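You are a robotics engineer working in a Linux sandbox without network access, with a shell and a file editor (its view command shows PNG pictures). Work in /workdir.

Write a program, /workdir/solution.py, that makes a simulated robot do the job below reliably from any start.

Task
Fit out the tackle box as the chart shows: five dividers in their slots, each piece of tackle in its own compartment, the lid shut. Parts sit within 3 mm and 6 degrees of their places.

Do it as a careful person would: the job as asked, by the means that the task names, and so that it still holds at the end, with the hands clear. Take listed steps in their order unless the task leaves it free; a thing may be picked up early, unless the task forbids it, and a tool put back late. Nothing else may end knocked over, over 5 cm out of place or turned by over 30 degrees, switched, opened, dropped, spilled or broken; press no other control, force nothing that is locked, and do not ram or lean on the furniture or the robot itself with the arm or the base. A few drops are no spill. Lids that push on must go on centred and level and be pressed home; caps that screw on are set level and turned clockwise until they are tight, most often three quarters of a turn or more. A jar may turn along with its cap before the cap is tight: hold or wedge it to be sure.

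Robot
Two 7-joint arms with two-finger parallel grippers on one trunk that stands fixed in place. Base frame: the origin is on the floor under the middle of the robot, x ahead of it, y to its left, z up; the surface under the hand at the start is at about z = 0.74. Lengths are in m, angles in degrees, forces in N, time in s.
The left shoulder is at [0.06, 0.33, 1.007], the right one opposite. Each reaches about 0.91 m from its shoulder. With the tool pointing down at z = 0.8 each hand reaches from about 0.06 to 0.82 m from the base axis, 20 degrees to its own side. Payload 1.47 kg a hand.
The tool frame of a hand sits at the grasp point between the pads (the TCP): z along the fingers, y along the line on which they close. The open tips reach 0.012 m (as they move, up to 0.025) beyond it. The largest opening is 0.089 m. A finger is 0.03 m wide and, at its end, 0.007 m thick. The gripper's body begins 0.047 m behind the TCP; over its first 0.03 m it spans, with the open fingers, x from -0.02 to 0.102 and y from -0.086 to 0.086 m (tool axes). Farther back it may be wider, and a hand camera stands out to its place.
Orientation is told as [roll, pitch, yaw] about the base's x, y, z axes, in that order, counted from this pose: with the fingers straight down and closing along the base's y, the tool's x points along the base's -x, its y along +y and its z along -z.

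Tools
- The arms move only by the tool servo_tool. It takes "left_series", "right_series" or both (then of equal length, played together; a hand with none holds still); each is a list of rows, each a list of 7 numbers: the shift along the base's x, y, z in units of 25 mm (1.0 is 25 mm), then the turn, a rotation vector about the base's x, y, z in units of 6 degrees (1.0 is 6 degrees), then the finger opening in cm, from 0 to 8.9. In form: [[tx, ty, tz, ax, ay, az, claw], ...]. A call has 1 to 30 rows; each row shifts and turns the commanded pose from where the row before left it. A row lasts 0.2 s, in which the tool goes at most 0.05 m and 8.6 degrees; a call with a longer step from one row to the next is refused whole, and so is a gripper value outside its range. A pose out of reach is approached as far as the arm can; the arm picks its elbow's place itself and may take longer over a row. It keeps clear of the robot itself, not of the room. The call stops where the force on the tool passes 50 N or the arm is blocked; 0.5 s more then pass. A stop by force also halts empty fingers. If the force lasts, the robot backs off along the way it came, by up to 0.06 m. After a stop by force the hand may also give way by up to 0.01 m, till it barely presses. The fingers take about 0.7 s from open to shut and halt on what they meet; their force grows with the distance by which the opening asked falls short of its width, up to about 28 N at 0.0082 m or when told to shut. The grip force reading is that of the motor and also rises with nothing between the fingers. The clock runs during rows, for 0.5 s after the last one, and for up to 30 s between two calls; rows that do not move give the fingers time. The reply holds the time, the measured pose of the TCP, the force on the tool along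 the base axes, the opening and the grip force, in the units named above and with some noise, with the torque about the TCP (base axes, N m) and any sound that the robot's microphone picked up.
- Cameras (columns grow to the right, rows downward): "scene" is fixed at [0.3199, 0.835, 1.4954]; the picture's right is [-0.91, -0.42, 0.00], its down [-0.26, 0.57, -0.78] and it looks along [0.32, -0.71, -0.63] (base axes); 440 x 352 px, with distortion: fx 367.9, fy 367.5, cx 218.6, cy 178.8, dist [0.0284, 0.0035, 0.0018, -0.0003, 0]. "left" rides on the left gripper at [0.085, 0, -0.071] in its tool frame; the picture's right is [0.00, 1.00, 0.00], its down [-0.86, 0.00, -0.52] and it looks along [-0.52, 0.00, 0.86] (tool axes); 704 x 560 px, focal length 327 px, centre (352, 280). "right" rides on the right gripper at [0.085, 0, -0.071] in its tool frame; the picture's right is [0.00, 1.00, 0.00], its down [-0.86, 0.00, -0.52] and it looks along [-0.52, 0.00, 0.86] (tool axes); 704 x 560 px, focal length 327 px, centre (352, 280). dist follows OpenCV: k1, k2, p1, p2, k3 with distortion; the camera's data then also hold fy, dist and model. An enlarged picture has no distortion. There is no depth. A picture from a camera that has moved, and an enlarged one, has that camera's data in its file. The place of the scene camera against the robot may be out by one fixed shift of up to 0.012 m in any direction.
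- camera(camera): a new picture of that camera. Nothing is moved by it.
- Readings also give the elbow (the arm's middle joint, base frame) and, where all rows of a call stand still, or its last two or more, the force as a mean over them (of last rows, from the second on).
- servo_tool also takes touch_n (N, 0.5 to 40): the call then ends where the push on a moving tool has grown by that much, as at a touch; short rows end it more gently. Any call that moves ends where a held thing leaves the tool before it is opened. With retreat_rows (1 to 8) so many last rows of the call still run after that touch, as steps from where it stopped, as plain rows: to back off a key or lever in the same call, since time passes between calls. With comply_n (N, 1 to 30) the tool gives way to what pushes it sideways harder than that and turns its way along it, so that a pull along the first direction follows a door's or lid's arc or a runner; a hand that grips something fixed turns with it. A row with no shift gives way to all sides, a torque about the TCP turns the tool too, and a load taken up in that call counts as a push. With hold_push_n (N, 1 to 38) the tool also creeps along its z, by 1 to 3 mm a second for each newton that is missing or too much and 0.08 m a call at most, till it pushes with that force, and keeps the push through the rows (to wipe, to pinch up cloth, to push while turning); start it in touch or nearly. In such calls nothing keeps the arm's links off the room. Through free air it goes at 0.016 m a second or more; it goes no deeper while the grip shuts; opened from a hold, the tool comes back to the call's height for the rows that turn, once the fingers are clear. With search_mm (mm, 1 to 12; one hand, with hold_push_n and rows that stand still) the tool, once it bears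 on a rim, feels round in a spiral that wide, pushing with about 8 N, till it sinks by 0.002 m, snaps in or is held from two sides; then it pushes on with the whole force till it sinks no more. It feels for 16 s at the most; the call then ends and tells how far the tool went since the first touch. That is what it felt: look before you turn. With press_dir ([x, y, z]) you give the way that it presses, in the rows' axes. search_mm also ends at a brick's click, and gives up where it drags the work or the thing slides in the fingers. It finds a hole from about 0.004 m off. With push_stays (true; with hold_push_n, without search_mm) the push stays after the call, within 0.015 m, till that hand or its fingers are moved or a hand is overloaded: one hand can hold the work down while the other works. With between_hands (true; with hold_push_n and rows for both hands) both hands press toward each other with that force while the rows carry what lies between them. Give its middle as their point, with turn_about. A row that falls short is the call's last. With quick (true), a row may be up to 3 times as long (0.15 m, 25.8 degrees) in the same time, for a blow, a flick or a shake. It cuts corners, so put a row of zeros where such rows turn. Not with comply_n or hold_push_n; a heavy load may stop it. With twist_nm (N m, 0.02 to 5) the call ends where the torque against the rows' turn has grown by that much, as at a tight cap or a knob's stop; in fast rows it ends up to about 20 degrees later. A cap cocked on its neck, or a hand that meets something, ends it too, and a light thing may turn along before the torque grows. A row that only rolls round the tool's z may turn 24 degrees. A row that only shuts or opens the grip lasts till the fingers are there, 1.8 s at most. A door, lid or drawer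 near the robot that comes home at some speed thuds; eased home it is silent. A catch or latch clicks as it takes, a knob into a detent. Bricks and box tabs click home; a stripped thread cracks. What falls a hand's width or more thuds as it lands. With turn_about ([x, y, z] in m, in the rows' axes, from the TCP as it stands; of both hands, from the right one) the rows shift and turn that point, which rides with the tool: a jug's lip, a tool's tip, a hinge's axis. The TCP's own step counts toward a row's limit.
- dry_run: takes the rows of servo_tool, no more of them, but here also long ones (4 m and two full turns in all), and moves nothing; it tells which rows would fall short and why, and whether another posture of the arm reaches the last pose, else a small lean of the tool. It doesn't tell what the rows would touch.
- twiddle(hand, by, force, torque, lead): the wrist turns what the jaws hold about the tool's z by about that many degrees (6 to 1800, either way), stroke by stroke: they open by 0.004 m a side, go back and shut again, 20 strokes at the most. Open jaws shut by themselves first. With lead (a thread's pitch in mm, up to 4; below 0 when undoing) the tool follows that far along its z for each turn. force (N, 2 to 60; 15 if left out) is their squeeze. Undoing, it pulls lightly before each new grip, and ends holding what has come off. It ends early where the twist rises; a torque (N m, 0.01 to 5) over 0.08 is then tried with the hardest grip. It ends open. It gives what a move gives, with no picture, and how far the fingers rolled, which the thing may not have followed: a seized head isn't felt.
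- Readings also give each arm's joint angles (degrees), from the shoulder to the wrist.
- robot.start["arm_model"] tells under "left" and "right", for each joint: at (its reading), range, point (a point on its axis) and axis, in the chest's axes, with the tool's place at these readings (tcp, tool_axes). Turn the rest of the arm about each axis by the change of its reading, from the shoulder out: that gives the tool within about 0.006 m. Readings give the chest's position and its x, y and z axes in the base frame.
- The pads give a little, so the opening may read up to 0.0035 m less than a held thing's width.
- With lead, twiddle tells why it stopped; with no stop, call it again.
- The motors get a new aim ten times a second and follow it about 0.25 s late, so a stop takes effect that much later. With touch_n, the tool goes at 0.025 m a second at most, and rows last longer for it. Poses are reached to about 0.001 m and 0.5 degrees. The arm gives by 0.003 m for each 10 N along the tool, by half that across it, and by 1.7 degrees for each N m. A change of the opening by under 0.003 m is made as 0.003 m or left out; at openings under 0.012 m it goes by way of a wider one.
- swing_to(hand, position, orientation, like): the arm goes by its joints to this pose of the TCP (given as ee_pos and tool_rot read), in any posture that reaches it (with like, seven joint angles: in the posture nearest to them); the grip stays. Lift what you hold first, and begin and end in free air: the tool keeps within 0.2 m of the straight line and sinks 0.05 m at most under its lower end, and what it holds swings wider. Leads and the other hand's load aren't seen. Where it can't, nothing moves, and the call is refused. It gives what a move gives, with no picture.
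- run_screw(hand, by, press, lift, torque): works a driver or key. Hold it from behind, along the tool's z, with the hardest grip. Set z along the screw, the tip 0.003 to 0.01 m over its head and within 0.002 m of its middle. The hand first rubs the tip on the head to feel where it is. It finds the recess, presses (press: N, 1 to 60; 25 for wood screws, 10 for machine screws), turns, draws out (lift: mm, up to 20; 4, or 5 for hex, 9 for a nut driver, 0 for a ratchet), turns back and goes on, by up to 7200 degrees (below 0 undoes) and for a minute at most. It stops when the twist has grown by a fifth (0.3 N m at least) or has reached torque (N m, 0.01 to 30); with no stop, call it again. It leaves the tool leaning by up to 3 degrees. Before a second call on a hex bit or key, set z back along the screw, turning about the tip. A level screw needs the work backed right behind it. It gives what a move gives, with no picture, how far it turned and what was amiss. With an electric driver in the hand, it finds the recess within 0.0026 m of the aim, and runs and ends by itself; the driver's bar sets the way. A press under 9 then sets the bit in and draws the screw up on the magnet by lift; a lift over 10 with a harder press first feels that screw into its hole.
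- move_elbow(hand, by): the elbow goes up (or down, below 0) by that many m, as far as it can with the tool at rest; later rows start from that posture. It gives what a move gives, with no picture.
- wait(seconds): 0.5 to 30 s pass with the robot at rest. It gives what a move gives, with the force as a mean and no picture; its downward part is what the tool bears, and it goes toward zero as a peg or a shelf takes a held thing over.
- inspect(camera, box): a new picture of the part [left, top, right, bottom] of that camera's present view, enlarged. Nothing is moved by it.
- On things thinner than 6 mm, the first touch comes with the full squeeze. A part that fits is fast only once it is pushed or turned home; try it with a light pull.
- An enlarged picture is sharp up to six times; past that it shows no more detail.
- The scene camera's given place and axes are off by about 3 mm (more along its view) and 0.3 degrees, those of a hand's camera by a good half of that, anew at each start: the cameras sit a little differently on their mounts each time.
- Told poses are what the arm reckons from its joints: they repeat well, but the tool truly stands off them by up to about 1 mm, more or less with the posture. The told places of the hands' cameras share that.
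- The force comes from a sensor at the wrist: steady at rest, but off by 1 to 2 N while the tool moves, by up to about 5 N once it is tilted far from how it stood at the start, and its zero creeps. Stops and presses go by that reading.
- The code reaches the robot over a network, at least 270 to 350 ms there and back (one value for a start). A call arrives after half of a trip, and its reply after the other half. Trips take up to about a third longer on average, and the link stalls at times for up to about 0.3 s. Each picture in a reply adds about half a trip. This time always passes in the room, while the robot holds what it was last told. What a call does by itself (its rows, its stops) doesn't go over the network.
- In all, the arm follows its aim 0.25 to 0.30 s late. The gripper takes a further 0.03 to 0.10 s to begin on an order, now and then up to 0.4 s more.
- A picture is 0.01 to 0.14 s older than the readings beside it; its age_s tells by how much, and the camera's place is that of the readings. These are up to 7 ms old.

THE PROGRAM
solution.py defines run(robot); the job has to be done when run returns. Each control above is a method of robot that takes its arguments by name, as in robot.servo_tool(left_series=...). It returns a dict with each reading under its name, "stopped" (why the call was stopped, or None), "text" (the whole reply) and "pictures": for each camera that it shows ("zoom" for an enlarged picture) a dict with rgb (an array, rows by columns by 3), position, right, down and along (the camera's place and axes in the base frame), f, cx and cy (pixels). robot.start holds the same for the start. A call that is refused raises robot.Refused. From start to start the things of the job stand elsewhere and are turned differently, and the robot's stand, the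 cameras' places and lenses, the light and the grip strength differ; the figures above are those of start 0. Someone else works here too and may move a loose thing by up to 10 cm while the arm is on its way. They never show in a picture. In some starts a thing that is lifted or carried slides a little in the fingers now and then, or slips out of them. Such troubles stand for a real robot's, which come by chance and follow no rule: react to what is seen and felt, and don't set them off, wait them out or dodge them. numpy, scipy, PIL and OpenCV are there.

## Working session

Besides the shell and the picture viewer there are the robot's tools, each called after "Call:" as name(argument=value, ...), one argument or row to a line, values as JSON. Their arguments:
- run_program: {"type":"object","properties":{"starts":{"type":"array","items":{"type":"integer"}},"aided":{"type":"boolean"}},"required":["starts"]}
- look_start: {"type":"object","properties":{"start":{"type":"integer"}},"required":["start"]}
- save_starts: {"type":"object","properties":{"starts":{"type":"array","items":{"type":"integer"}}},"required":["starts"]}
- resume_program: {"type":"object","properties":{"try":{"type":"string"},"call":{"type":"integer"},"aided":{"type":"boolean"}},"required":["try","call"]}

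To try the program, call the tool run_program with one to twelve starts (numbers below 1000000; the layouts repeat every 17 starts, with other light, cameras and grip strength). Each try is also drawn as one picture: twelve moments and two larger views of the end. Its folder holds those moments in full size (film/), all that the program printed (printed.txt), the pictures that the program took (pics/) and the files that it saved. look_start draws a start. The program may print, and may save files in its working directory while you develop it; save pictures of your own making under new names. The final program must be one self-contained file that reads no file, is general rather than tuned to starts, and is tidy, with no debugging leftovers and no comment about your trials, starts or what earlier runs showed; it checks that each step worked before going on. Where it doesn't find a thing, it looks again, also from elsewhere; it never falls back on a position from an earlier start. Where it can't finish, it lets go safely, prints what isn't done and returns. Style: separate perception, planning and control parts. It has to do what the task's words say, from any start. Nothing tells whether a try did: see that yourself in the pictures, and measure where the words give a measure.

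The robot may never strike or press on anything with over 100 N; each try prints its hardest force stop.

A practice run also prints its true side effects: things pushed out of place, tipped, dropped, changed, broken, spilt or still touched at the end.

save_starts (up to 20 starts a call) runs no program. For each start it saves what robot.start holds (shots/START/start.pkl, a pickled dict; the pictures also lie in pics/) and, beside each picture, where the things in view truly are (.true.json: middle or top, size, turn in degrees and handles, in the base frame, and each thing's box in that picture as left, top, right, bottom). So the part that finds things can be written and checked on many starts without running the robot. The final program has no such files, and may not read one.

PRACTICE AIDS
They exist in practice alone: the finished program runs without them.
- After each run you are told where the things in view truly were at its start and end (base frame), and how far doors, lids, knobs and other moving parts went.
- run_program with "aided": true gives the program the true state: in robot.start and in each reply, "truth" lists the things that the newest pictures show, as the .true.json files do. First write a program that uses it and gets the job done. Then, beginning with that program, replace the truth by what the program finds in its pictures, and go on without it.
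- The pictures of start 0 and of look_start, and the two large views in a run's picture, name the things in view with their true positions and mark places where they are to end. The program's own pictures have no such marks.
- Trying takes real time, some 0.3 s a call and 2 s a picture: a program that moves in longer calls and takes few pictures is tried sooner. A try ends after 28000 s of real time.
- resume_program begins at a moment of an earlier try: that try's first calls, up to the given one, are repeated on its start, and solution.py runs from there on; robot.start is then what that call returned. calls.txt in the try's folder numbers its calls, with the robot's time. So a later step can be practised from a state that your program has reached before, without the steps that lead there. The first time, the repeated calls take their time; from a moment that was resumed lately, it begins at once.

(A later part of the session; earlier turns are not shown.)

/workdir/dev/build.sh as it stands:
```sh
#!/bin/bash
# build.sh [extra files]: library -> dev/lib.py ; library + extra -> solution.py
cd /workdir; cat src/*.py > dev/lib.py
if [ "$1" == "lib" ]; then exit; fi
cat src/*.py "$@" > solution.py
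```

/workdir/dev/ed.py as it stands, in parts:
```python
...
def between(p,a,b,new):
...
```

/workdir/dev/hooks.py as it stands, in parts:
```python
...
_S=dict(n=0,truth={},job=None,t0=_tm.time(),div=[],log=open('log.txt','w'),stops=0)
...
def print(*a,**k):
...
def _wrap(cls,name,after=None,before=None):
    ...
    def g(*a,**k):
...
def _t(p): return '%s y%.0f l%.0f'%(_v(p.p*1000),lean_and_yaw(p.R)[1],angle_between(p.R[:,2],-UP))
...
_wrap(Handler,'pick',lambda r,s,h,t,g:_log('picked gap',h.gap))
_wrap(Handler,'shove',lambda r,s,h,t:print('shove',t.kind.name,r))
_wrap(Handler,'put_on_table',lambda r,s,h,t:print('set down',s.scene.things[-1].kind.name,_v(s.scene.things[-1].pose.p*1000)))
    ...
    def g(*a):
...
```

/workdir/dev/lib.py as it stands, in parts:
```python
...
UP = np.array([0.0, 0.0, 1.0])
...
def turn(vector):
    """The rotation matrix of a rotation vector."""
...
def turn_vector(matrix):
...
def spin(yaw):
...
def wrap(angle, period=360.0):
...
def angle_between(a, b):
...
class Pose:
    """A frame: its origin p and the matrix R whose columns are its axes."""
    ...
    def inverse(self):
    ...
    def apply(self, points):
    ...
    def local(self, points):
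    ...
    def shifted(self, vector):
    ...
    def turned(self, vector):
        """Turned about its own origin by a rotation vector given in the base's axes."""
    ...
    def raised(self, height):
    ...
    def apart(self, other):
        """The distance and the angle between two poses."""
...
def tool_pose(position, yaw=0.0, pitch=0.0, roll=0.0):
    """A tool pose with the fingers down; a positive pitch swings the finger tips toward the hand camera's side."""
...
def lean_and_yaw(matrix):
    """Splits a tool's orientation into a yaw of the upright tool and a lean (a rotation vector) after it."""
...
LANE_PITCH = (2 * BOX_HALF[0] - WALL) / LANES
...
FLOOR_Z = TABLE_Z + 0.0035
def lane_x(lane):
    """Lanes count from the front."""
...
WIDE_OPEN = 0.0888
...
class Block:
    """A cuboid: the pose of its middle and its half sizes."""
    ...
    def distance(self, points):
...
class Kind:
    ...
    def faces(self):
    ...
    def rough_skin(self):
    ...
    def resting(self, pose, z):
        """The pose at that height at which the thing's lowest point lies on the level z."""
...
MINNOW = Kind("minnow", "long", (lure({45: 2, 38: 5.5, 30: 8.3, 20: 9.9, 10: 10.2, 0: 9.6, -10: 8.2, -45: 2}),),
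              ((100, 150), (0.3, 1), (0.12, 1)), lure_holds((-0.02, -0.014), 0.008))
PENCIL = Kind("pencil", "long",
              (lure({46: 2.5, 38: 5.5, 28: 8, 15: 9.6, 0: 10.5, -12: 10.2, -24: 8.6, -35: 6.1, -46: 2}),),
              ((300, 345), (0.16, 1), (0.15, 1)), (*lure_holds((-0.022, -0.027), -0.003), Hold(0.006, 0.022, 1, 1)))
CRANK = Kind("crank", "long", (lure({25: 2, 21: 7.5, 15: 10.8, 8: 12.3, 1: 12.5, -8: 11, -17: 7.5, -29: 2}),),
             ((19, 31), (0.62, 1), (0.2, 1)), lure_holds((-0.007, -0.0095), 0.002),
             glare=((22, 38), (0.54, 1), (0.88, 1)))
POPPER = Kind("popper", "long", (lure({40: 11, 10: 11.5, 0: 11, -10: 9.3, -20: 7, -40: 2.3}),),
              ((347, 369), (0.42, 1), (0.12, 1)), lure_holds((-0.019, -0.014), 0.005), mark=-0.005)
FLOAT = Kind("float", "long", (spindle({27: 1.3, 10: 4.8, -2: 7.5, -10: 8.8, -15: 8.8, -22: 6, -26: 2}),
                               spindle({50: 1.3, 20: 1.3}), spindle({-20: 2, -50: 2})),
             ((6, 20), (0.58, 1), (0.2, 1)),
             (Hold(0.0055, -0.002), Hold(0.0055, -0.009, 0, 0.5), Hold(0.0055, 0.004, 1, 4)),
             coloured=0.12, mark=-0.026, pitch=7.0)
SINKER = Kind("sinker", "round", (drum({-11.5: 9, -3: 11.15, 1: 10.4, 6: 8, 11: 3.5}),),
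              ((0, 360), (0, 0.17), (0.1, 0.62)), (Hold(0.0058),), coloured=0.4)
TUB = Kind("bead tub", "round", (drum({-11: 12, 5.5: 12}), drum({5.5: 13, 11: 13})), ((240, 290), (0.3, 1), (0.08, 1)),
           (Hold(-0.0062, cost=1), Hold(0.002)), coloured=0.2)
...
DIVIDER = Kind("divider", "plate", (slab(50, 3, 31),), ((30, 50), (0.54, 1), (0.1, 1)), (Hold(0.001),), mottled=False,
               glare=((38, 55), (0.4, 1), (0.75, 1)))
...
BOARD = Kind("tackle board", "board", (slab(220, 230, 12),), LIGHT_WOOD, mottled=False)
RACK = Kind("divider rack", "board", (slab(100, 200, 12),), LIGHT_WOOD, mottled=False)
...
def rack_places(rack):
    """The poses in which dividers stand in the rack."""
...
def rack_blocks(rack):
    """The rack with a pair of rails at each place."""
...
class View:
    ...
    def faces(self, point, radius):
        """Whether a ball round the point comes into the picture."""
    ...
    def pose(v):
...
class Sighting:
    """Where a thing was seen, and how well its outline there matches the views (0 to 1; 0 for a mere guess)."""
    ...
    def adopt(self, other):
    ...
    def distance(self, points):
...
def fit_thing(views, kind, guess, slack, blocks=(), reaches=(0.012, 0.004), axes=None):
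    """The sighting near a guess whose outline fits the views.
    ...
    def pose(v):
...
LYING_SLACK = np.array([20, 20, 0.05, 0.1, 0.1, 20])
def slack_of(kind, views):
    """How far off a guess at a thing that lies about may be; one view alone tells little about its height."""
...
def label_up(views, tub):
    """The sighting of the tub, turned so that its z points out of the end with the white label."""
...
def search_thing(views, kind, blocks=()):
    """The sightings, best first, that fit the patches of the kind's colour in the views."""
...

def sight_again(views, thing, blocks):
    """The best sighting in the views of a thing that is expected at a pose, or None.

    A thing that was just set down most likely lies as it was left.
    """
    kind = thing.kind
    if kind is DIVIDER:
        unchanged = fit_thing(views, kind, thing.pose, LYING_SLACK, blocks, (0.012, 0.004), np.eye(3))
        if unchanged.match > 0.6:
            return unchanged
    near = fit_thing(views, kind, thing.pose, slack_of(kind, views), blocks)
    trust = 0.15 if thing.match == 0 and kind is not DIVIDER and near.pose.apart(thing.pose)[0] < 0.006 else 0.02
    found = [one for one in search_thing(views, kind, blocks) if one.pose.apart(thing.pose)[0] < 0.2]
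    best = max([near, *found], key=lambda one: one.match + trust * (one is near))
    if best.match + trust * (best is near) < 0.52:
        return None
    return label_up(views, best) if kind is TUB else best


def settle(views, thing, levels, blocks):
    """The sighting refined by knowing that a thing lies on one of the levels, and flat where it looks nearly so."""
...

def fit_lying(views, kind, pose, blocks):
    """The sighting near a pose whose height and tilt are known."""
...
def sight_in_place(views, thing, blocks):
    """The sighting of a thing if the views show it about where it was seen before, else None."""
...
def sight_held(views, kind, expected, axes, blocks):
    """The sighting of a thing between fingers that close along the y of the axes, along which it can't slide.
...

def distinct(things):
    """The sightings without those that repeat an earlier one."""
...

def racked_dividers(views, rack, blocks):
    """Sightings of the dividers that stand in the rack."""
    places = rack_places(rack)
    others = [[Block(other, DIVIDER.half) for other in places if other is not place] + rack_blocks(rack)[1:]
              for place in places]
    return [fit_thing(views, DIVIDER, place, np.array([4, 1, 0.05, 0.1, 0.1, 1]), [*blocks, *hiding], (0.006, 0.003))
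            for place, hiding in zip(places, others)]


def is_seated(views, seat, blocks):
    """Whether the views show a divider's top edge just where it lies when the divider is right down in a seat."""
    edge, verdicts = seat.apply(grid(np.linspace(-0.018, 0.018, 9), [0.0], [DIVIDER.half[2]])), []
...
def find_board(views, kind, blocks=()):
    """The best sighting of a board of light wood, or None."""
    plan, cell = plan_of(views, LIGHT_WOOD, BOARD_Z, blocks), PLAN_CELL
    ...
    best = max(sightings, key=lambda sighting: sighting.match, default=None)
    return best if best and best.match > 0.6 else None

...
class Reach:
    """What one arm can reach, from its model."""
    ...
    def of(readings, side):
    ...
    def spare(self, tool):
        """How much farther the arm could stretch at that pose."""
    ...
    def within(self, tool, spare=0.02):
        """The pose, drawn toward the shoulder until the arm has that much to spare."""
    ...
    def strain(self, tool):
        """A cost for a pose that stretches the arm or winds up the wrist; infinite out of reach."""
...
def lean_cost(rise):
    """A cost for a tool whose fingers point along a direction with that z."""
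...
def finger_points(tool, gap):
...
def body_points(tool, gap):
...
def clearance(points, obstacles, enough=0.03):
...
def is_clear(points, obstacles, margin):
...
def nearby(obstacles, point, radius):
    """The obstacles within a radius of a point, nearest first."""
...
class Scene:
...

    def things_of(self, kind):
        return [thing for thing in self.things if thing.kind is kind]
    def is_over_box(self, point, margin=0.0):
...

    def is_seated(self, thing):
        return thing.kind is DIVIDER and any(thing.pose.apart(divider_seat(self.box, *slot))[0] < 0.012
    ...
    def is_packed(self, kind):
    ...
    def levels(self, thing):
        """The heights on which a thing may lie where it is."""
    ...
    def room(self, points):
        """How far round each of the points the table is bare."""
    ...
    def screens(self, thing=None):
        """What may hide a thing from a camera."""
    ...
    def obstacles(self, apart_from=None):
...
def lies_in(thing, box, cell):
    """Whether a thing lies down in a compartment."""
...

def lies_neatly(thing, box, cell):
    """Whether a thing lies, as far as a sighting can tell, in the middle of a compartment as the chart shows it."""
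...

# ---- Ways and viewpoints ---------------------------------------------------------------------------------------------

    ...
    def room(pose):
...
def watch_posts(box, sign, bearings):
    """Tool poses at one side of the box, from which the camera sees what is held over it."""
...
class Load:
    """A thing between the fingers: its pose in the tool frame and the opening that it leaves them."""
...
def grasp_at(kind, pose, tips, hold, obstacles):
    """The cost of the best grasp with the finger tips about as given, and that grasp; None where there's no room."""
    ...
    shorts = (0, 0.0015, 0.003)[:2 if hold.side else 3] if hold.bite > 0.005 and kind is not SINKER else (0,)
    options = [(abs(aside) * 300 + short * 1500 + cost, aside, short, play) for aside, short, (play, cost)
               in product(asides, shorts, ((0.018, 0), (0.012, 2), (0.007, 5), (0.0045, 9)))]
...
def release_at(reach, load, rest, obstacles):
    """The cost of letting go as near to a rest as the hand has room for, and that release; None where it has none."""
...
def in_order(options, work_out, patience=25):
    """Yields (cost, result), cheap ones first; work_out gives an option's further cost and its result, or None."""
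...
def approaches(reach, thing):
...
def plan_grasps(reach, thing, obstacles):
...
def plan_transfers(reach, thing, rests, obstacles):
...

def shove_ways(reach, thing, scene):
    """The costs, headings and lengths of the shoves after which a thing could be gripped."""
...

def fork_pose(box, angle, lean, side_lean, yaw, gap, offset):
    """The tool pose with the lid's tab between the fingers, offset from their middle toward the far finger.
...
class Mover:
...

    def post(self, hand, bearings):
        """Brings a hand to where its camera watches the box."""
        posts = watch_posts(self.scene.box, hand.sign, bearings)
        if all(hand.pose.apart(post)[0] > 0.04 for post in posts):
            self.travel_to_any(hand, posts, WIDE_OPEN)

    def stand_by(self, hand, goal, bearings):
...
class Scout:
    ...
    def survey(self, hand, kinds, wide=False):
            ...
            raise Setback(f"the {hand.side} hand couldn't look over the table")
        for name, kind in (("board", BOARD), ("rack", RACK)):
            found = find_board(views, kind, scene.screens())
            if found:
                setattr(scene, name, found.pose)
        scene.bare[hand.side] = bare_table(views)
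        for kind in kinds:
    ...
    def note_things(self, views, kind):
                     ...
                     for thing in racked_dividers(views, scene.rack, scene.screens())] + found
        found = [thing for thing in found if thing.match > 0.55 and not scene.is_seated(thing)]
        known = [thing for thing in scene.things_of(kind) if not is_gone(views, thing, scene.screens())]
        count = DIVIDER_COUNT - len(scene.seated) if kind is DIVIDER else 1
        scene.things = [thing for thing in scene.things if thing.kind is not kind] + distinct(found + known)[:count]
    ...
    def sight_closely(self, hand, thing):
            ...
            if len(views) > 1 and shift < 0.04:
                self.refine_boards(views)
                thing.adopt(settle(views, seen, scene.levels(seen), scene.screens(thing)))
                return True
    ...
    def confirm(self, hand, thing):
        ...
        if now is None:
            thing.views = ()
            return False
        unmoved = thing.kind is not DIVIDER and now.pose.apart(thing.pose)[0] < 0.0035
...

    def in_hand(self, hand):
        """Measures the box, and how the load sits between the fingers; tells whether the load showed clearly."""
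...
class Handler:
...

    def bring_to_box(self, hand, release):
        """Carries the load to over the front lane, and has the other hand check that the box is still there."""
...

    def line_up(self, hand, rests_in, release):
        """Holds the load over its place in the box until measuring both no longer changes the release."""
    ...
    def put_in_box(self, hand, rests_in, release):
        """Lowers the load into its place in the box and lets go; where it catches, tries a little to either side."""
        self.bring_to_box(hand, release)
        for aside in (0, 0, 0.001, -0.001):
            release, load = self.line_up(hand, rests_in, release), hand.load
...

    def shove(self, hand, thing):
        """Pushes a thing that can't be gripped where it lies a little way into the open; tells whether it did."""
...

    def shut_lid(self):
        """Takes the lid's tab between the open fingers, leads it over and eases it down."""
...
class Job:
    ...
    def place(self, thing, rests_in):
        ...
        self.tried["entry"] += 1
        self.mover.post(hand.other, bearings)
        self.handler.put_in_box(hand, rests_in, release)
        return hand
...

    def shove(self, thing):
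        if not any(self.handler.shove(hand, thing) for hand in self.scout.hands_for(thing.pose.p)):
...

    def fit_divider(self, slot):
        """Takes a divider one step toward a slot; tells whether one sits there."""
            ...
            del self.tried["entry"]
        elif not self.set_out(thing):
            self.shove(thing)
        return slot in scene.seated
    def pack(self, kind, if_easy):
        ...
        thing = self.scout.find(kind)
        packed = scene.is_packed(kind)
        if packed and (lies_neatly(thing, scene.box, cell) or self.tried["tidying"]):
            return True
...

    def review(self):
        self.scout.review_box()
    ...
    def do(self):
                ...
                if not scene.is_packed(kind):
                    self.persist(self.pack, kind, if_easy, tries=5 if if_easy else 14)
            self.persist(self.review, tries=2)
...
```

View /workdir/dev/a.png

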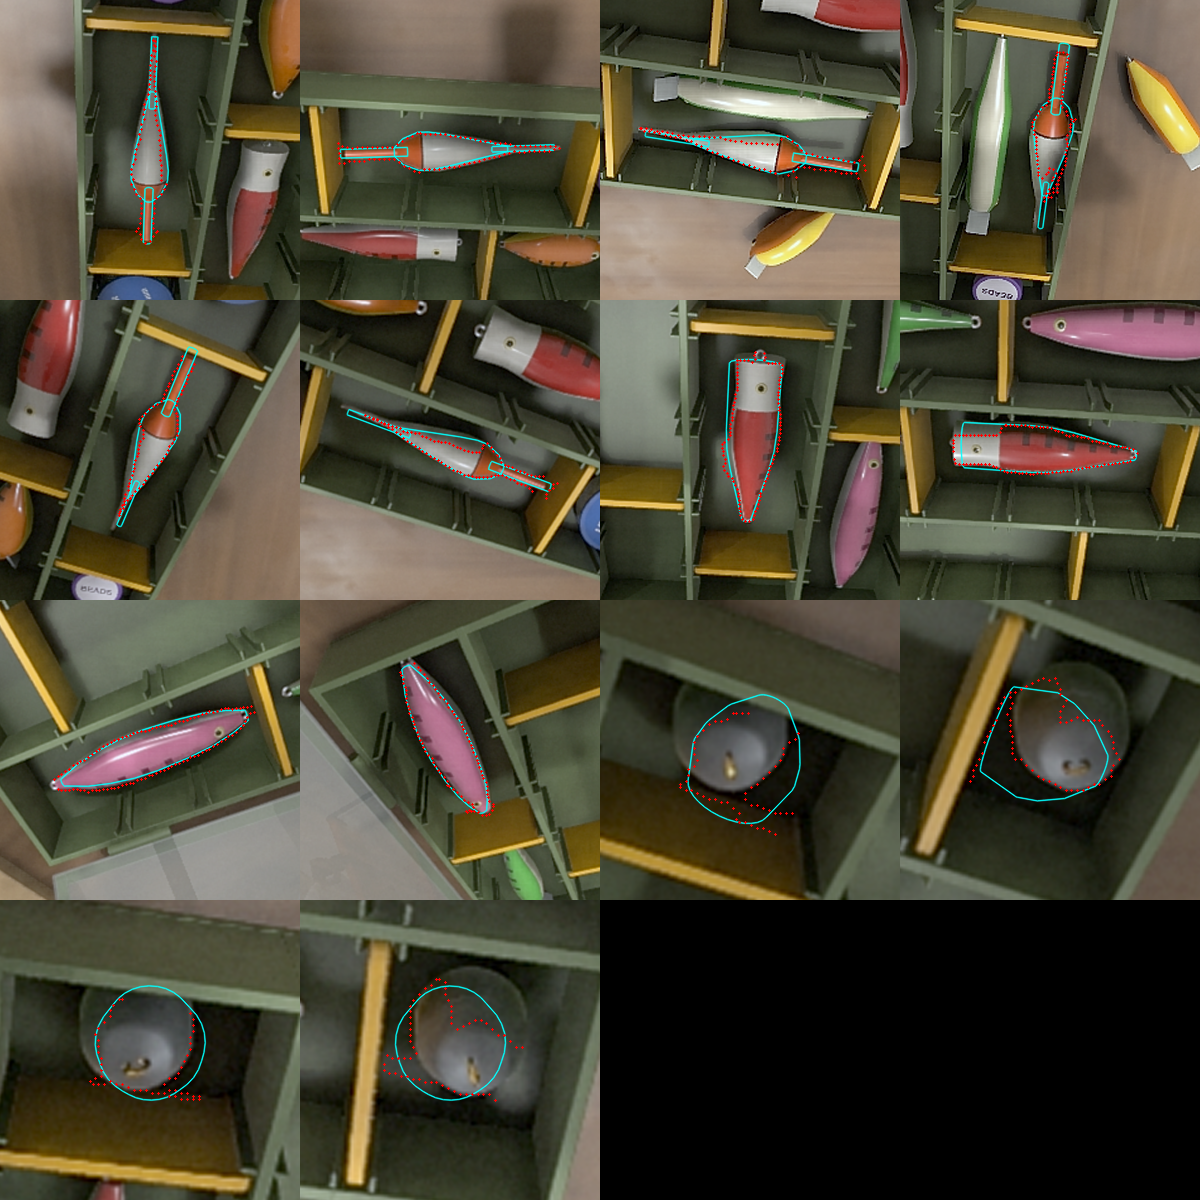

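```bash
cd /workdir; cat > dev/u9.py <<'E'
from sc import *
import pickle
st=pickle.load(open('/workdir/shots/15/start.pkl','rb')); R=Reach.of(st,'left')
v=V('025_start15',61)[0]; sc=scene_at(v); n,p,Rm,w=v.d['load']; load=Load(DIVIDER,Pose(p,Rm),w)
for rest in slot_rests(sc.box,1,5):
    t=rest.pose@load.pose.inverse(); print(fmt(t.p*1000),lean_and_yaw(t.R),R.spare(t.raised(.04)),R.spare(t),release_at(R,load,rest,sc.obstacles()) is not None)
E
python3 dev/u9.py; grep -h " dry " runs/025_start*/log.txt | cut -c1-230 | head -12
```

```text
609.8,-112.8,783.0 (array([-3.35507584, -7.66667534,  0.        ]), 158.0763687317395) 0.0506783288901721 0.05266898008419518 True
605.3,-109.5,783.0 (array([ 3.35507584,  7.66667534, -0.        ]), -21.923631268260497) -0.014814426198055397 -0.011732193892250997 False
610.3,-111.4,735.0 (array([ -52.29739377, -163.46956903,    0.        ]), -16.029154786372878) -0.1080741728740362 -0.13331307187561825 False
604.8,-110.9,735.0 (array([ 52.29739377, 163.46956903,  -0.        ]), 163.97084521362694) -0.17023621191533844 -0.1945909963005693 False
[335 674s]   dry right hand would fall short: row 4, 5 (row 4: the arm would meet the other arm; short by 0.01 m and 7.0 degrees; another posture of the arm reaches the last pose)
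[80 184s]   dry left hand would fall short: row 6 (row 6: the arm is stretched; short by 0.004 m and 0.0 degrees; no clear posture reaches the last pose from here; it does with the tool turned by [7.0, -11.0, 7.0] de
[567 1109s]   dry right hand would fall short: row 4 (row 4: joint 2, 7 at its end (1 is at the shoulder); short by 0.043 m and 43.0 degrees; another posture of the arm reaches the last pose)
```

```bash
cd /workdir; cat >> dev/u9.py <<'E'
v=V('025_start15',61,62); seen=sight_held(v[::-1],DIVIDER,Pose(*v[0].d['tool'])@load.pose,v[0].d['tool'][1],sc.screens()) if 0 else None
rest=slot_rests(sc.box,1,5)[0]; ob=sc.obstacles()
print(load.pose.p)
for d in ([0,0,0],[.0015,0,0],[-.0015,0,0],[0,0,.0015],[0,0,-.0015],[0,.001,0],[0,-.001,0]):
    l=Load(DIVIDER,load.pose.shifted(d),w); t=rest.pose@l.pose.inverse(); r=release_at(R,l,rest,ob)
    print(d,r and r[1].drop,'%.4f %.4f %.4f'%(clearance(finger_points(t,l.width),ob),clearance(finger_points(t,l.opening),ob),clearance(body_points(t,l.opening),ob)))
E
python3 dev/u9.py | tail -8; ls runs/025_start15/v06*; ls runs/025_start15/v05*
```

```text
[-0.00615616 -0.00080891  0.02333023]
[0, 0, 0] 0.0 0.0013 0.0012 0.0214
[0.0015, 0, 0] 0.0 0.0028 0.0027 0.0207
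[-0.0015, 0, 0] None -0.0001 0.0001 0.0222
[0, 0, 0.0015] 0.0 0.0015 0.0015 0.0227
[0, 0, -0.0015] 0.0 0.0011 0.0010 0.0201
[0, 0.001, 0] 0.0 0.0014 0.0017 0.0213
[0, -0.001, 0] 0.0 0.0013 0.0013 0.0214
runs/025_start15/v060.pkl
runs/025_start15/v061.pkl
runs/025_start15/v062.pkl
runs/025_start15/v052.pkl
runs/025_start15/v054.pkl
runs/025_start15/v055.pkl
runs/025_start15/v056.pkl
```

```bash
cd /workdir; python3 - <<'E'
import sys; sys.path.insert(0,'/workdir/dev'); from ed import *
B,E_,J,K,L,M,N,P,Q=['src/'+x+'.py' for x in 'b_models e_things j_plan k_scene l_moves m_control n_scout p_handle q_job'.split()]

# --- perception
between(E_,'def sight_again(views, thing, blocks):','def settle(','''def sight_again(views, thing, blocks):
    """The best sighting in the views of a thing that is expected at a pose, or None.

    A thing that was just set down most likely lies as it was left.
    """
    kind = thing.kind
    if kind is DIVIDER:
        unchanged = fit_thing(views, kind, thing.pose, LYING_SLACK, blocks, (0.012, 0.004), np.eye(3))
        if unchanged.match > 0.68:
            return unchanged
    near = fit_thing(views, kind, thing.pose, slack_of(kind, views), blocks)
    trust = 0.15 if thing.match == 0 and kind is not DIVIDER and near.pose.apart(thing.pose)[0] < 0.008 else 0.02
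    found = [one for one in search_thing(views, kind, blocks) if one.pose.apart(thing.pose)[0] < 0.2]
    best = max([near, *found], key=lambda one: one.match + trust * (one is near))
    if best.match + trust * (best is near) < 0.52:
        return None
    return label_up(views, best) if kind is TUB else best


''')
between(E_,'def racked_dividers(views, rack, blocks):','def is_seated(','''def racked_dividers(views, rack, blocks):
    """A sighting for each place in the rack. A divider may lean there; the fingers will set it upright."""
    places, sightings = rack_places(rack), []
    for place in places:
        hiding = [Block(other, DIVIDER.half) for other in places if other is not place] + rack_blocks(rack)[1:]
        seen = fit_thing(views, DIVIDER, place, np.array([4, 1, 0.05, 3, 0.1, 0.5]), [*blocks, *hiding], (0.006, 0.003))
        sightings.append(replace(seen, pose=place.shifted(place.R[:, 0] * place.local(seen.pose.p)[0])))
    return sightings


''')

# --- scene
sub(K,'''    def things_of(self, kind):''','''    def move_rack(self, rack):
        """Takes a new pose of the rack; what stands in it goes along."""
        for thing in filter(self.is_racked, self.things):
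            thing.pose = rack @ self.rack.inverse() @ thing.pose
        self.rack = rack

    def things_of(self, kind):''')
sub(K,'''    def is_seated(self, thing):''','''    def is_racked(self, thing):
        return thing.kind is DIVIDER and self.rack is not None and any(
            thing.pose.apart(place)[0] < 0.008 and thing.pose.apart(place)[1] < 1 for place in rack_places(self.rack))

    def is_seated(self, thing):''')
between(K,'def lies_neatly(thing, box, cell):','# ---- Ways and viewpoints','''def faces_right(thing, box, cell):
    """Whether a thing is turned roughly as the chart shows it."""
    if thing.kind.form == "long":
        return abs(wrap(thing.pose.yaw - box.yaw - 90 * cell.head)) < 45
    return thing.kind is not TUB or thing.pose.R[2, 2] > 0.7


def neat_pose(thing, box, cell):
    """The thing's pose, slid to the middle of a compartment and turned along its lane."""
    pose = thing.pose.shifted((box.apply(cell.middle) - thing.pose.p) * [1, 1, 0])
    return pose.turned(UP * wrap(box.yaw + 90 - pose.yaw, 180)) if thing.kind.form == "long" else pose


''')

# --- moves
between(L,'def shove_ways(reach, thing, scene):','def fork_pose(','''def slide_between(start, end, count=5):
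    """Poses that lead from one pose to another by a straight shift and a steady turn."""
    angle = turn_vector(end.R @ start.R.T)
    return [start.turned(angle * part).shifted((end.p - start.p) * part) for part in np.linspace(0, 1, count)]


def open_places(reach, thing, scene):
    """Costs and poses near by to which a thing can be drawn; those in which it can be gripped are the cheap ones."""
    kind, pose, box = thing.kind, thing.pose, scene.box
    near, is_long = nearby(scene.obstacles(thing), pose.p, 0.3), kind.form == "long"
    ways = pose.yaw + np.array([90, -90, 45, -45, 135, -135, 0, 180] if is_long else range(0, 360, 45))
    goals = [(150 * length + number // 2 * is_long, pose.shifted(length * spin(way)[:, 0]))
             for (number, way), length in product(enumerate(ways), (0.012, 0.025, 0.04))]
    if scene.is_over_box(pose.p):
        aligned = pose.turned(UP * wrap(box.yaw + 90 - pose.yaw, 180)) if is_long else pose
        inward = -wrap(box.local(pose.p)[0], LANE_PITCH)
        goals += [(150 * abs(along), aligned.shifted(box.R @ [inward, along, 0]))
                  for along in (0, -0.005, 0.005, -0.012, 0.012)]
    else:
        goals = [goal for goal in goals if scene.room(np.array([2 * goal[1].p - pose.p]))[0] > 0.01]
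    heights = pose.apply(kind.rough_skin)[:, 2]
    upper = kind.rough_skin[heights > heights.min() + 0.002]
    margin = min(clearance(pose.apply(upper), near), 0) - 0.001
    for cost, goal in goals:
        if (goal.apart(pose)[0] > 0.003 or goal.apart(pose)[1] > 5) and all(
                is_clear(step.apply(upper), near, margin) for step in slide_between(pose, goal)):
            ease = next(plan_grasps(reach, Sighting(kind, goal), near), (25.0,))
            yield cost + min(ease[0], 25.0), goal


def plan_drags(reach, thing, goals, obstacles):
    """The ways, best first, to draw a thing to one of the goals with the shut fingers pressed on its top.

    Each is the goal and the tool's poses on the way.
    """
    points, near = thing.pose.apply(thing.kind.points), nearby(obstacles, thing.pose.p, 0.3)
    top = points[:, 2].max()
    crest, presses = Pose(np.array([*points[points[:, 2] > top - 0.001, :2].mean(0), top])), []
    yaws = np.arange(0, 360, 45) + (thing.pose.yaw if thing.kind.form == "long" else 0)
    for yaw, pitch, roll in product(yaws, (0, -15, 15, -30, 30), (0, -15, 15)):
        tool = tool_pose(crest.p, yaw, pitch, roll)
        tips = finger_points(tool, 0.0)
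        tool = tool.shifted(crest.p - tips[tips[:, 2] < tips[:, 2].min() + 0.0005].mean(0))
        cost = reach.strain(tool.raised(0.02)) + 2 * lean_cost(tool.R[2, 2]) + 2 * abs(np.sin(np.radians(yaw - yaws[0])))
        presses += [(cost + 300 * abs(aside), tool.shifted(aside * tool.R[:, 0]))
                    for aside in ((0,) if pitch else (0, -0.005, 0.005, -0.01, 0.01))]

    def work_out(tool, goal):
        way = [step @ thing.pose.inverse() @ tool for step in slide_between(thing.pose, goal)]
        if all(is_clear(finger_points(pose, 0.0), near, 0.0005) and is_clear(body_points(pose, 0.0), near, 0.006)
               for pose in [*way, tool.raised(0.012), tool.raised(0.03)]):
            return 0.0, (goal, way)
        return None

    options = [(press[0] + cost, press[1], goal) for press, (cost, goal) in product(presses, goals)]
    return (result for _, result in in_order(options, work_out))


''')

# --- control
sub(M,'''    def post(self, hand, bearings):
        """Brings a hand to where its camera watches the box."""
        posts = watch_posts(self.scene.box, hand.sign, bearings)
        if all(hand.pose.apart(post)[0] > 0.04 for post in posts):
            self.travel_to_any(hand, posts, WIDE_OPEN)
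''','''    def is_posted(self, hand, bearings):
        return any(hand.pose.apart(post)[0] < 0.04 for post in watch_posts(self.scene.box, hand.sign, bearings))

    def post(self, hand, bearings):
        """Brings a hand to where its camera watches the box."""
        if not self.is_posted(hand, bearings):
            self.travel_to_any(hand, watch_posts(self.scene.box, hand.sign, bearings), WIDE_OPEN)
''')

# --- scout
sub(N,'''        for name, kind in (("board", BOARD), ("rack", RACK)):
            found = find_board(views, kind, scene.screens())
            if found:
                setattr(scene, name, found.pose)
''','''        scene.board = find_board(views, BOARD, scene.screens()) or scene.board
        scene.move_rack(find_board(views, RACK, scene.screens()) or scene.rack)
''')
sub(E_,'''    """The best sighting of a board of light wood, or None."""''','''    """The pose of a board of light wood, or None."""''')
sub(E_,'''    return best if best and best.match > 0.6 else None''','''    return best.pose if best and best.match > 0.6 else None


def follow_board(views, kind, pose, blocks):
    """The pose of a board that was seen before, refined if the views show it there."""
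    if pose is None or not any(view.faces(pose.p, 0.0) for view in views):
        return pose
    seen = fit_thing(views, kind, pose, np.array([5, 5, 0.1, 0.1, 0.1, 3]), blocks)
    return seen.pose if seen.match > 0.65 else pose''')
sub(N,'''        found = [thing for thing in found if thing.match > 0.55 and not scene.is_seated(thing)]
''','''        found = [thing for thing in found if thing.match > 0.55 and not scene.is_seated(thing)
                 and not any(is_part_of(thing, other) for other in scene.things)]
''')
sub(E_,'''def distinct(things):''','''def is_part_of(thing, other):
    """Whether a sighting merely shows a part of another, better seen thing."""
    inside = other.distance(thing.pose.apply(thing.kind.rough_skin)) < 0.003
    return other.kind is not thing.kind and other.match > thing.match - 0.05 and inside.mean() > 0.55


def distinct(things):''')
between(N,'''                self.refine_boards(views)
''','''    def in_hand(self, hand):''','''                thing.adopt(self.come_to_rest(views, seen, scene.screens(thing)))
                return True
            thing.pose = seen.pose
        return False

    def follow_boards(self, views):
        scene = self.scene
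        scene.board = follow_board(views, BOARD, scene.board, scene.screens())
        scene.move_rack(follow_board(views, RACK, scene.rack, scene.screens()))

    def come_to_rest(self, views, seen, screens):
        """A sighting, refined by what the thing stands in or lies on."""
        scene = self.scene
        self.follow_boards(views)
        if seen.kind is DIVIDER and scene.rack and seen.pose.apart(scene.rack)[0] < 0.11:
            for racked in racked_dividers(views, scene.rack, scene.screens()):
                if racked.pose.apart(seen.pose)[0] < 0.018 and racked.match > seen.match - 0.12:
                    return racked
        return settle(views, seen, scene.levels(seen), screens)

    def confirm(self, hand, thing):
        """Refines a sighting by a view from where the hand stands; tells whether the thing is still just there."""
        scene, expected = self.scene, thing.pose
        view = self.check_box(hand)[0] if scene.is_over_box(expected.p) else hand.look()
        if scene.is_racked(thing):
            self.follow_boards([view])
        now = sight_in_place([view], thing, scene.screens(thing))
        if now is None:
            thing.views = ()
            return False
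        if not scene.is_racked(thing):
            unmoved = now.pose.apart(expected)[0] < 0.0035
            views = [earlier for earlier in thing.views[-2:] if unmoved and earlier.side == hand.side]
            thing.adopt(fit_lying([*views, view], thing.kind, thing.pose, scene.screens(thing)))
        return thing.pose.apart(expected)[0] < 0.012

''')

# --- handler
between(P,'    def bring_to_box(self, hand, release):','    def line_up(','''    def bring_to_box(self, hand, release, bearings):
        """Carries the load to over the front lane, and has the other hand check that the box is still there."""
        hover, box = hover_pose(release.tool, hand.load, 0.024), self.scene.box
        depth = box.local(hover.p)[0] - lane_x(0)
        if (depth > 0.03 and not self.scene.is_over_box(hand.pose.p)) or not self.mover.is_posted(hand.other, bearings):
            self.mover.travel(hand, hover.shifted(-depth * box.R[:, 0]))
            self.mover.post(hand.other, bearings)
            self.scout.check_box(hand.other)

''')
sub(P,'''        self.bring_to_box(hand, release)
        for aside''','''        for aside''')
between(P,'    def shove(self, hand, thing):','    def shut_lid(','''    def drag(self, hand, thing, goals):
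        """Presses the shut fingers on a thing and draws it to one of the goals; tells whether there was a way."""
        for goal, way in islice(plan_drags(hand.reach, thing, goals, self.scene.obstacles(thing)), 30):
            if any(is_alike(way[0], tool) for tool in self.failed):
                continue
            self.failed.append(way[0])
            self.mover.make_room(hand, way[0])
            if hand.can_reach(hand.reach.within(way[0].raised(0.1)), way[0], way[-1]):
                break
        else:
            return False
        self.mover.travel(hand, way[0].raised(0.06), 0.05)
        planned, thing.views = thing.pose, ()
        if not sight_in_place([hand.look()], thing, self.scene.screens(thing)):
            raise Setback(f"the {thing.kind.name} has moved")
        hand.grip(0.0)
        touched = hand.move(way[0].raised(0.03), touch_n=12) or hand.move(way[0].raised(-0.006), step=0.005, touch_n=4)
        height = hand.pose.p[2] - way[0].p[2]
        if touched and height < 0.007:
            hand.move(*(pose.raised(height) for pose in way[1:]), step=0.003, hold_push_n=4)
        thing.pose, thing.match = goal if touched and height < 0.007 else planned, 0.0
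        hand.move(hand.pose.raised(0.01), hand.pose.raised(0.055), step=0.012)
        return True

''')
sub(P,'''        planned, thing.views = thing.pose, ()
''','''        thing.views = ()
''')
sub(P,'''            hand.move(*(pose.raised(height) for pose in way[1:]), step=0.003, hold_push_n=4)
        thing.pose, thing.match = goal if touched and height < 0.007 else planned, 0.0
''','''            hand.move(*(pose.raised(height) for pose in way[1:]), step=0.003, hold_push_n=4)
            thing.pose = goal
        thing.match = 0.0
''')

# --- job
sub(Q,'''        self.mover.post(hand.other, bearings)
        self.handler.put_in_box''','''        self.handler.bring_to_box(hand, release, bearings)
        self.handler.put_in_box''')
between(Q,'    def shove(self, thing):','    def fit_divider(','''    def draw_free(self, thing):
        """Draws a thing that can't be gripped where it lies a little way into the open."""
        for hand in self.scout.hands_for(thing.pose.p):
            if self.handler.drag(hand, thing, list(open_places(hand.reach, thing, self.scene))):
                return
        self.handler.failed.clear()
        thing.views = ()
        raise Setback(f"no way to take the {thing.kind.name} was found")

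    def tidy(self, thing, cell):
        """Improves how a thing lies in its compartment; tells whether anything was done."""
        kind, box = thing.kind, self.scene.box
        self.tried["tidying"] += 1
        if self.tried["tidying"] > 2 or kind is SINKER:
            return False
        if not faces_right(thing, box, cell) and self.place(thing, lambda now: compartment_rests(now, cell, kind)):
            return True
        neat = neat_pose(thing, box, cell)
        shift, angle = neat.apart(thing.pose)
        return (shift > 0.005 or angle > 6) and any(self.handler.drag(hand, thing, [(0.0, neat)])
                                                    for hand in self.scout.hands_for(neat.p))

''')
sub(Q,'''        elif not self.set_out(thing):
            self.shove(thing)''','''        elif not self.set_out(thing):
            self.draw_free(thing)''')
between(Q,'''        packed = scene.is_packed(kind)
''','''    def review(self):''','''        if scene.is_packed(kind):
            return not self.tidy(thing, cell)
        if self.place(thing, lambda box: compartment_rests(box, cell, kind)):
            return False
        if if_easy and not scene.is_over_box(thing.pose.p):
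            return True
        if not (self.tried["set out"] < 4 and self.set_out(thing)
                or self.place(thing, lambda box: compartment_rests(box, cell, kind, rough=True))):
            self.draw_free(thing)
        return False

''')
sub(Q,"self.persist(self.pack, kind, if_easy, tries=5 if if_easy else 14)","self.persist(self.pack, kind, if_easy)")
sub('dev/hooks.py',"_wrap(Handler,'shove',lambda r,s,h,t:print('shove',t.kind.name,r))","_wrap(Handler,'drag',lambda r,s,h,t,g:(print if r else _log)('drag',t.kind.name,r,len(g),_t(h.pose),'%.0fs'%_S['dt']))")
E
dev/build.sh lib; python3 -c "import sys; sys.path.insert(0,'dev'); import lib"; grep -n "find_board\|refine_boards" src/*.py dev/t_*.py dev/hooks.py
```

```text
src/e_things.py:338:def find_board(views, kind, blocks=()):
src/n_scout.py:169:        scene.board = find_board(views, BOARD, scene.screens()) or scene.board
src/n_scout.py:170:        scene.move_rack(find_board(views, RACK, scene.screens()) or scene.rack)
dev/t_search.py:14:    t0=time.time(); r=find_board(SV,BOARD,blocks); print('board',desc(r,[t for t in truth(s) if 'tackle board' in t['name']][0]),'%.1f'%(time.time()-t0))
dev/t_search.py:16:    r=find_board(LV,RACK,blocks); print('rack',desc(r,[t for t in truth(s) if 'divider board' in t['name']][0]))
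```

```bash
cd /workdir; cat dev/t_all.py | head -60; sed -n 1,30p dev/t_plan.py | cut -c1-220
```

```text
from t_flat import *
for s in map(int,sys.argv[1:]):
    R=reaches(s); sc=scene_of(s); sc.things=[t for t in sc.things if t.kind is not DIVIDER]; sc.seated=set(SL)
    for th in list(sc.things):
        c=chain(sc,R,th,compartment_rests(sc.box,Compartment(*CELLS[th.kind]),th.kind),5)
        if len(c)>1 or not c[0].startswith('IN') or float(c[0].split()[2][1:])>22: print(s,th.kind.name,c,flush=True)
        sc.things.remove(th)
import sys,time; sys.path.insert(0,'dev')
from t_fit import *
from truth import truth
CELLS={MINNOW:(2,0,3),PENCIL:(2,3,6),CRANK:(1,0,2),POPPER:(1,2,5),SINKER:(1,5,6),TUB:(0,0,1),FLOAT:(0,1,4),SPOOL:(0,4,6)}
SL=[(0,1),(0,4),(1,2),(1,5),(2,3)]
def scene_of(s):
    T=truth(s); g=lambda n:[t for t in T if n in t['name']]
    b=[t for t in T if t['name']=='tackle box'][0]; sc=Scene(level_pose(*b['centre'][:2],RIM_Z,b['yaw']+90))
    for t in g('tackle board'): sc.board=level_pose(*t['centre'][:2],.746,t['yaw']+90)
    for t in g('divider board'): sc.rack=level_pose(*t['centre'][:2],.746,t['yaw']+90)
    for n,k in K.items():
        for t in g(n)[:1]:
            p=level_pose(*t['centre'],t['yaw']+180)
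            if k.form=='round': p=p@Pose(R=turn([t['tilt'],0,0]))
            if k is FLOAT: p=p@Pose(R=turn([0,7,0]))
            sc.things.append(Sighting(k,p,1))
    if sc.rack: sc.things+=[Sighting(DIVIDER,p,1) for p in rack_places(sc.rack)]
    sc.chart=Chart(SL,{k:Compartment(*c) for k,c in CELLS.items()},Block(Pose(np.array([3.,0,0])),np.ones(3)*.1))
    ax=[np.arange(l,h,PLAN_CELL) for l,h in WORK_AREA.T]; pl=np.ones((len(ax[0]),len(ax[1]))); pl[ax[0]<sc.box.p[0]-.19]=0
    sc.bare={'x':ndimage.distance_transform_edt(np.pad(pl,1))[1:-1,1:-1]*PLAN_CELL}
    return sc
def d(c,g,r):
    l=lambda t:'%d/%d'%(lean_and_yaw(t.R)[1],angle_between(t.R[:,2],-UP))
    return 'c%.0f %s>%s w%.0f d%.0f s%.0f'%(c,l(g.tool),l(r.tool),1000*g.load.width,1000*r.drop,1000*np.linalg.norm(r.shift))
def reaches(s):
    st=pickle.load(open(f'shots/{s}/start.pkl','rb')); return {x:Reach.of(st,x) for x in ('left','right')}
if __name__=='__main__':
  for s in map(int,sys.argv[1:]):
    R=reaches(s); sc=scene_of(s); out=[]; t0=time.time()
    for th,sl in zip(sc.things_of(DIVIDER),SL):
```

```bash
cd /workdir; cat dev/t_flat.py | head -24 | cut -c1-240; cat > dev/t_stray.py <<'E'
import os; os.environ['OMP_NUM_THREADS']='1'; os.environ['OPENBLAS_NUM_THREADS']='1'
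from t_flat import *
import multiprocessing as mp
def best(gens):
    c=[(r[0],h,r[1]) for h,g in gens for r in islice(g,1)]
    return min(c,key=lambda x:x[0]) if c else None
def one(seed):
    rng=np.random.default_rng(seed); s=int(rng.integers(17)); R=reaches(s); sc=scene_of(s); sc.things=[]; sc.seated=set(SL)
    kinds=[k for k in (MINNOW,PENCIL,CRANK,POPPER,SINKER,TUB,FLOAT,DIVIDER) if not sys.argv[3:] or k.name[:3] in sys.argv[3:]]
    kind=kinds[rng.integers(len(kinds))]; ob=sc.obstacles()[1:]
    if kind is DIVIDER: sc.seated=set(SL[:rng.integers(4)]); ob=sc.obstacles()[1:]
    for _ in range(20000):
        ax=spin(rng.uniform(0,360))
        if kind.form=='long': ax=spin(rng.choice([90,-90])+rng.normal(0,15))@turn([0,kind.pitch,0])
        elif kind is DIVIDER: ax=ax@turn([90,0,0])
        else: ax=ax@turn([rng.choice([0,90,90,180][:3 if kind is SINKER else 4]),0,0])
        p=kind.resting(sc.box@Pose(np.array([rng.uniform(-.08,.04),rng.uniform(-.11,.11),0]),ax),FLOOR_Z+.0002)
        th=Sighting(kind,p,1); pts=p.apply(kind.skin)
        if is_clear(pts,ob,0) and not is_clear(pts[pts[:,2]>FLOOR_Z+.0025],ob,.002) and (kind is DIVIDER or not lies_in(th,sc.box,sc.chart.compartments[kind])): break
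    else: return 'none'
    sc.things=[th]; out=[]; t0=time.time(); l=sc.box.local(p.p)*1000
    for step in range(4):
        ob=sc.obstacles(th)
        if kind is not DIVIDER:
            b=best((h,plan_transfers(R[h],th,compartment_rests(sc.box,sc.chart.compartments[kind],kind),ob)) for h in R)
            if b: out.append('IN %.0f'%b[0]); break
        b=None
        for righting in (True,False): b=b or best((h,plan_transfers(R[h],th,table_rests(sc,kind,th.pose,th,righting),ob)) for h in R)
        if b: out.append('OUT %.0f'%b[0]); break
        for h in sorted(R,key=lambda h:np.linalg.norm(R[h].shoulder-th.pose.p)):
            G=list(open_places(R[h],th,sc)); r=next(plan_drags(R[h],th,G,ob),None)
            if r: break
        if not r: out.append('STUCK %d'%len(G)); break
        out.append('drag %.0fmm %.0fdeg c%.0f'%(1000*r[0].apart(th.pose)[0],r[0].apart(th.pose)[1],[g[0] for g in G if g[1] is r[0]][0])); th.pose=r[0]
    return '%d s%d %s %.0f,%.0f t%.0f %s %.0fs'%(seed,s,kind.name[:6],l[0],l[1],angle_between(p.R[:,2],UP),out,time.time()-t0)
if __name__=='__main__':
    with mp.Pool(2) as P:
        for r in P.imap(one,range(int(sys.argv[1]),int(sys.argv[2]))): print(r,flush=True)
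E
timeout 560 python3 dev/t_stray.py 0 30
```

```text
from sc import *
from t_plan import reaches,scene_of,d as dsc
def chain(sc,R,th,rests_in,n=4):
    out=[]
    for _ in range(n):
        def best(rests):
            ps=[(p[0],s,p[1]) for s in R for p in [next(plan_transfers(R[s],th,rests,sc.obstacles(th)),None)] if p]
            return min(ps,key=lambda p:p[0]) if ps else None
        p=best(rests_in)
        if p: out.append('IN '+p[1][0]+' '+dsc(p[0],*p[2])); return out
        p=best(table_rests(sc,th.kind,th.pose,th,True)) or best(table_rests(sc,th.kind,th.pose,th))
        if p:
            th.pose=p[2][1].rest.pose; out.append('set '+p[1][0]+' '+dsc(p[0],*p[2])+' z%.0f'%(100*th.pose.R[2,2])); continue
        for s in R:
            q=next(plan_shoves(R[s],th,sc),None)
            if q: break
        if not q: out.append('STUCK'); return out
        th.pose=th.pose.shifted((q[1].p-q[0].p)*(1-0.005/np.linalg.norm(q[1].p-q[0].p))); out.append('shove')
    return out+['LOOP']
if __name__=='__main__':
  rng=np.random.default_rng(int(sys.argv[1]))
  for i in range(int(sys.argv[2])):
    s=rng.choice([0,2,1,7,9,14]); R=reaches(s); sc=scene_of(s); sc.things=[t for t in sc.things if t is not (sc.things_of(DIVIDER) or [0])[0]]
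    while True:
0 s14 bead t -6,-26 t90 ['drag 13mm 0deg c11', 'OUT 40'] 68s
1 s8 sinker 10,8 t0 ['OUT 13'] 5s
2 s14 crank -51,22 t0 ['drag 3mm 35deg c25', 'drag 5mm 0deg c26', 'drag 5mm 0deg c26', 'drag 5mm 0deg c26'] 93s
3 s13 minnow -54,10 t0 ['drag 12mm 11deg c9', 'IN 10'] 23s
4 s12 divide -57,-9 t90 ['drag 12mm 0deg c5', 'OUT 5'] 3s
5 s11 float 39,51 t7 ['drag 15mm 0deg c25', 'drag 5mm 0deg c26', 'drag 5mm 0deg c26', 'drag 5mm 0deg c26'] 110s
6 s7 sinker 11,9 t90 ['drag 16mm 0deg c4', 'OUT 34'] 18s
7 s16 bead t -11,-44 t90 ['OUT 32'] 17s
8 s12 crank -47,-11 t0 ['drag 7mm 14deg c25', 'drag 5mm 0deg c26', 'drag 5mm 0deg c26', 'drag 5mm 0deg c26'] 88s
9 s7 float 4,-15 t7 ['drag 4mm 6deg c25', 'drag 5mm 0deg c26', 'drag 5mm 0deg c26', 'drag 5mm 0deg c26'] 172s
10 s13 divide 1,41 t90 ['drag 5mm 0deg c14', 'OUT 15'] 3s
11 s2 pencil -62,28 t0 ['drag 8mm 11deg c25', 'drag 5mm 0deg c26', 'drag 12mm 0deg c14', 'IN 18'] 83s
12 s10 crank -45,-77 t0 ['drag 9mm 3deg c25', 'drag 5mm 0deg c26', 'drag 5mm 0deg c26', 'drag 5mm 0deg c26'] 88s
13 s15 float 9,-23 t7 ['drag 9mm 11deg c25', 'drag 5mm 0deg c26', 'drag 5mm 0deg c26', 'drag 5mm 0deg c26'] 128s
```

```bash
cd /workdir; grep -l "0.014 0.006" runs/*/printed.txt | while read f; do echo $f; cat $f | cut -c1-150; done; cat > dev/u10.py <<'E'
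from t_flat import *
import cProfile,pstats
s=7; R=reaches(s); sc=scene_of(s); sc.things=[]; sc.seated=set(SL)
cell=sc.chart.compartments[POPPER]
for head in (90,-90):
  th=Sighting(FLOAT,FLOAT.resting(sc.box@Pose(cell.middle,spin(head)@turn([0,7,0])),FLOOR_Z),1); ob=sc.obstacles(th)
  for h in R:
    A=sorted(approaches(R[h],th),key=lambda o:o[0]); ok=[(i,round(a[0],1),a[3].place) for i,a in enumerate(A[:200]) if grasp_at(FLOAT,*a[1:],nearby(ob,th.pose.p,.3))]
    print(h,len(A),ok[:5])
pr=cProfile.Profile(); pr.enable()
print(next(plan_transfers(R['left'],th,table_rests(sc,FLOAT,th.pose,th),ob),None) is not None)
pr.disable(); pstats.Stats(pr).sort_stats('cumtime').print_stats(12)
E
python3 dev/u10.py | cut -c1-150 | grep -v "^$"
```

```text
runs/024_start4/printed.txt
-0.0085 0.006 0 0 [0.0209, 0.0209, 0.0209] 0,0,0 1 | 0,0,0 0 -1
-0.0085 0.006 0.017 0 [0.0209, 0.0209, 0.0209] 0,0,0 1 | -1,0,0 1 0
-0.0065 0.006 0 0 [0.0211, 0.0211, 0.0211] 0,0,0 0 | 1,-0,-3 10 0
-0.011 0.006 0 0 [0.0185, 0.0185, 0.0185] 0,0,0 0 | 1,-0,1 0 1
-0.014 0.006 0 0 [0.0156, 0.0156, 0.0156] 1,-0,0 1 | 1,1,-1 1 0
-0.0085 0.004 0 0 [0.0196, 0.0196, 0.0196] 1,-0,0 1 | 2,-0,1 1 -1
-0.0085 0.0075 0 0 [0.0209, 0.0209, 0.0209] 0,0,0 0 | 0,0,0 0 2
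-0.0085 0.006 0 20 [0.0112, 0.0, 0.0] 2,-2,0 1 | 4,-2,-30 0 0
-0.0085 0.006 0 -20 [0.0211, 0.0211, 0.0211] -1,0,0 0 | 0,0,1 0 0
-0.0085 0.006 0 0 [0.0209, 0.0209, 0.0209] 0,0,0 0 | 0,1,0 1 2
-0.0065 0.006 0 0 [0.0216, 0.0216, 0.0216] 0,0,0 0 | 0,1,0 0 0
-0.011 0.006 0 0 [0.0185, 0.0185, 0.0185] 0,0,0 0 | 0,0,1 0 1
[143] Not done: the dividers; the tackle; the lid.
calls 143 t 261.6 real 86
left 352 []
right 526 []
left 354 []
right 536 []
False
         2255918 function calls (2240094 primitive calls) in 5.844 seconds
   Ordered by: cumulative time
   List reduced from 218 to 12 due to restriction <12>
   ncalls  tottime  percall  cumtime  percall filename:lineno(function)
        1    0.002    0.002    5.644    5.644 {built-in method builtins.next}
        1    0.027    0.027    5.643    5.643 /workdir/dev/lib.py:1515(in_order)
    30422    0.018    0.000    5.602    0.000 /workdir/dev/lib.py:1563(work_out)
      354    0.003    0.000    5.570    0.016 /workdir/dev/lib.py:1559(grasp_for)
      354    0.099    0.000    5.568    0.016 /workdir/dev/lib.py:1462(grasp_at)
32194/16370    0.014    0.000    5.205    0.000 {built-in method builtins.all}
    31240    0.036    0.000    5.108    0.000 /workdir/dev/lib.py:1476(<genexpr>)
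    16279    0.028    0.000    4.906    0.000 /workdir/dev/lib.py:1208(is_clear)
    91969    0.686    0.000    3.421    0.000 /workdir/dev/lib.py:179(distance)
   282617    3.319    0.000    3.319    0.000 {method 'reduce' of 'numpy.ufunc' objects}
    46808    0.013    0.000    3.266    0.000 /workdir/dev/lib.py:1209(<genexpr>)
    46808    0.042    0.000    3.256    0.000 /workdir/dev/lib.py:1200(<genexpr>)
```

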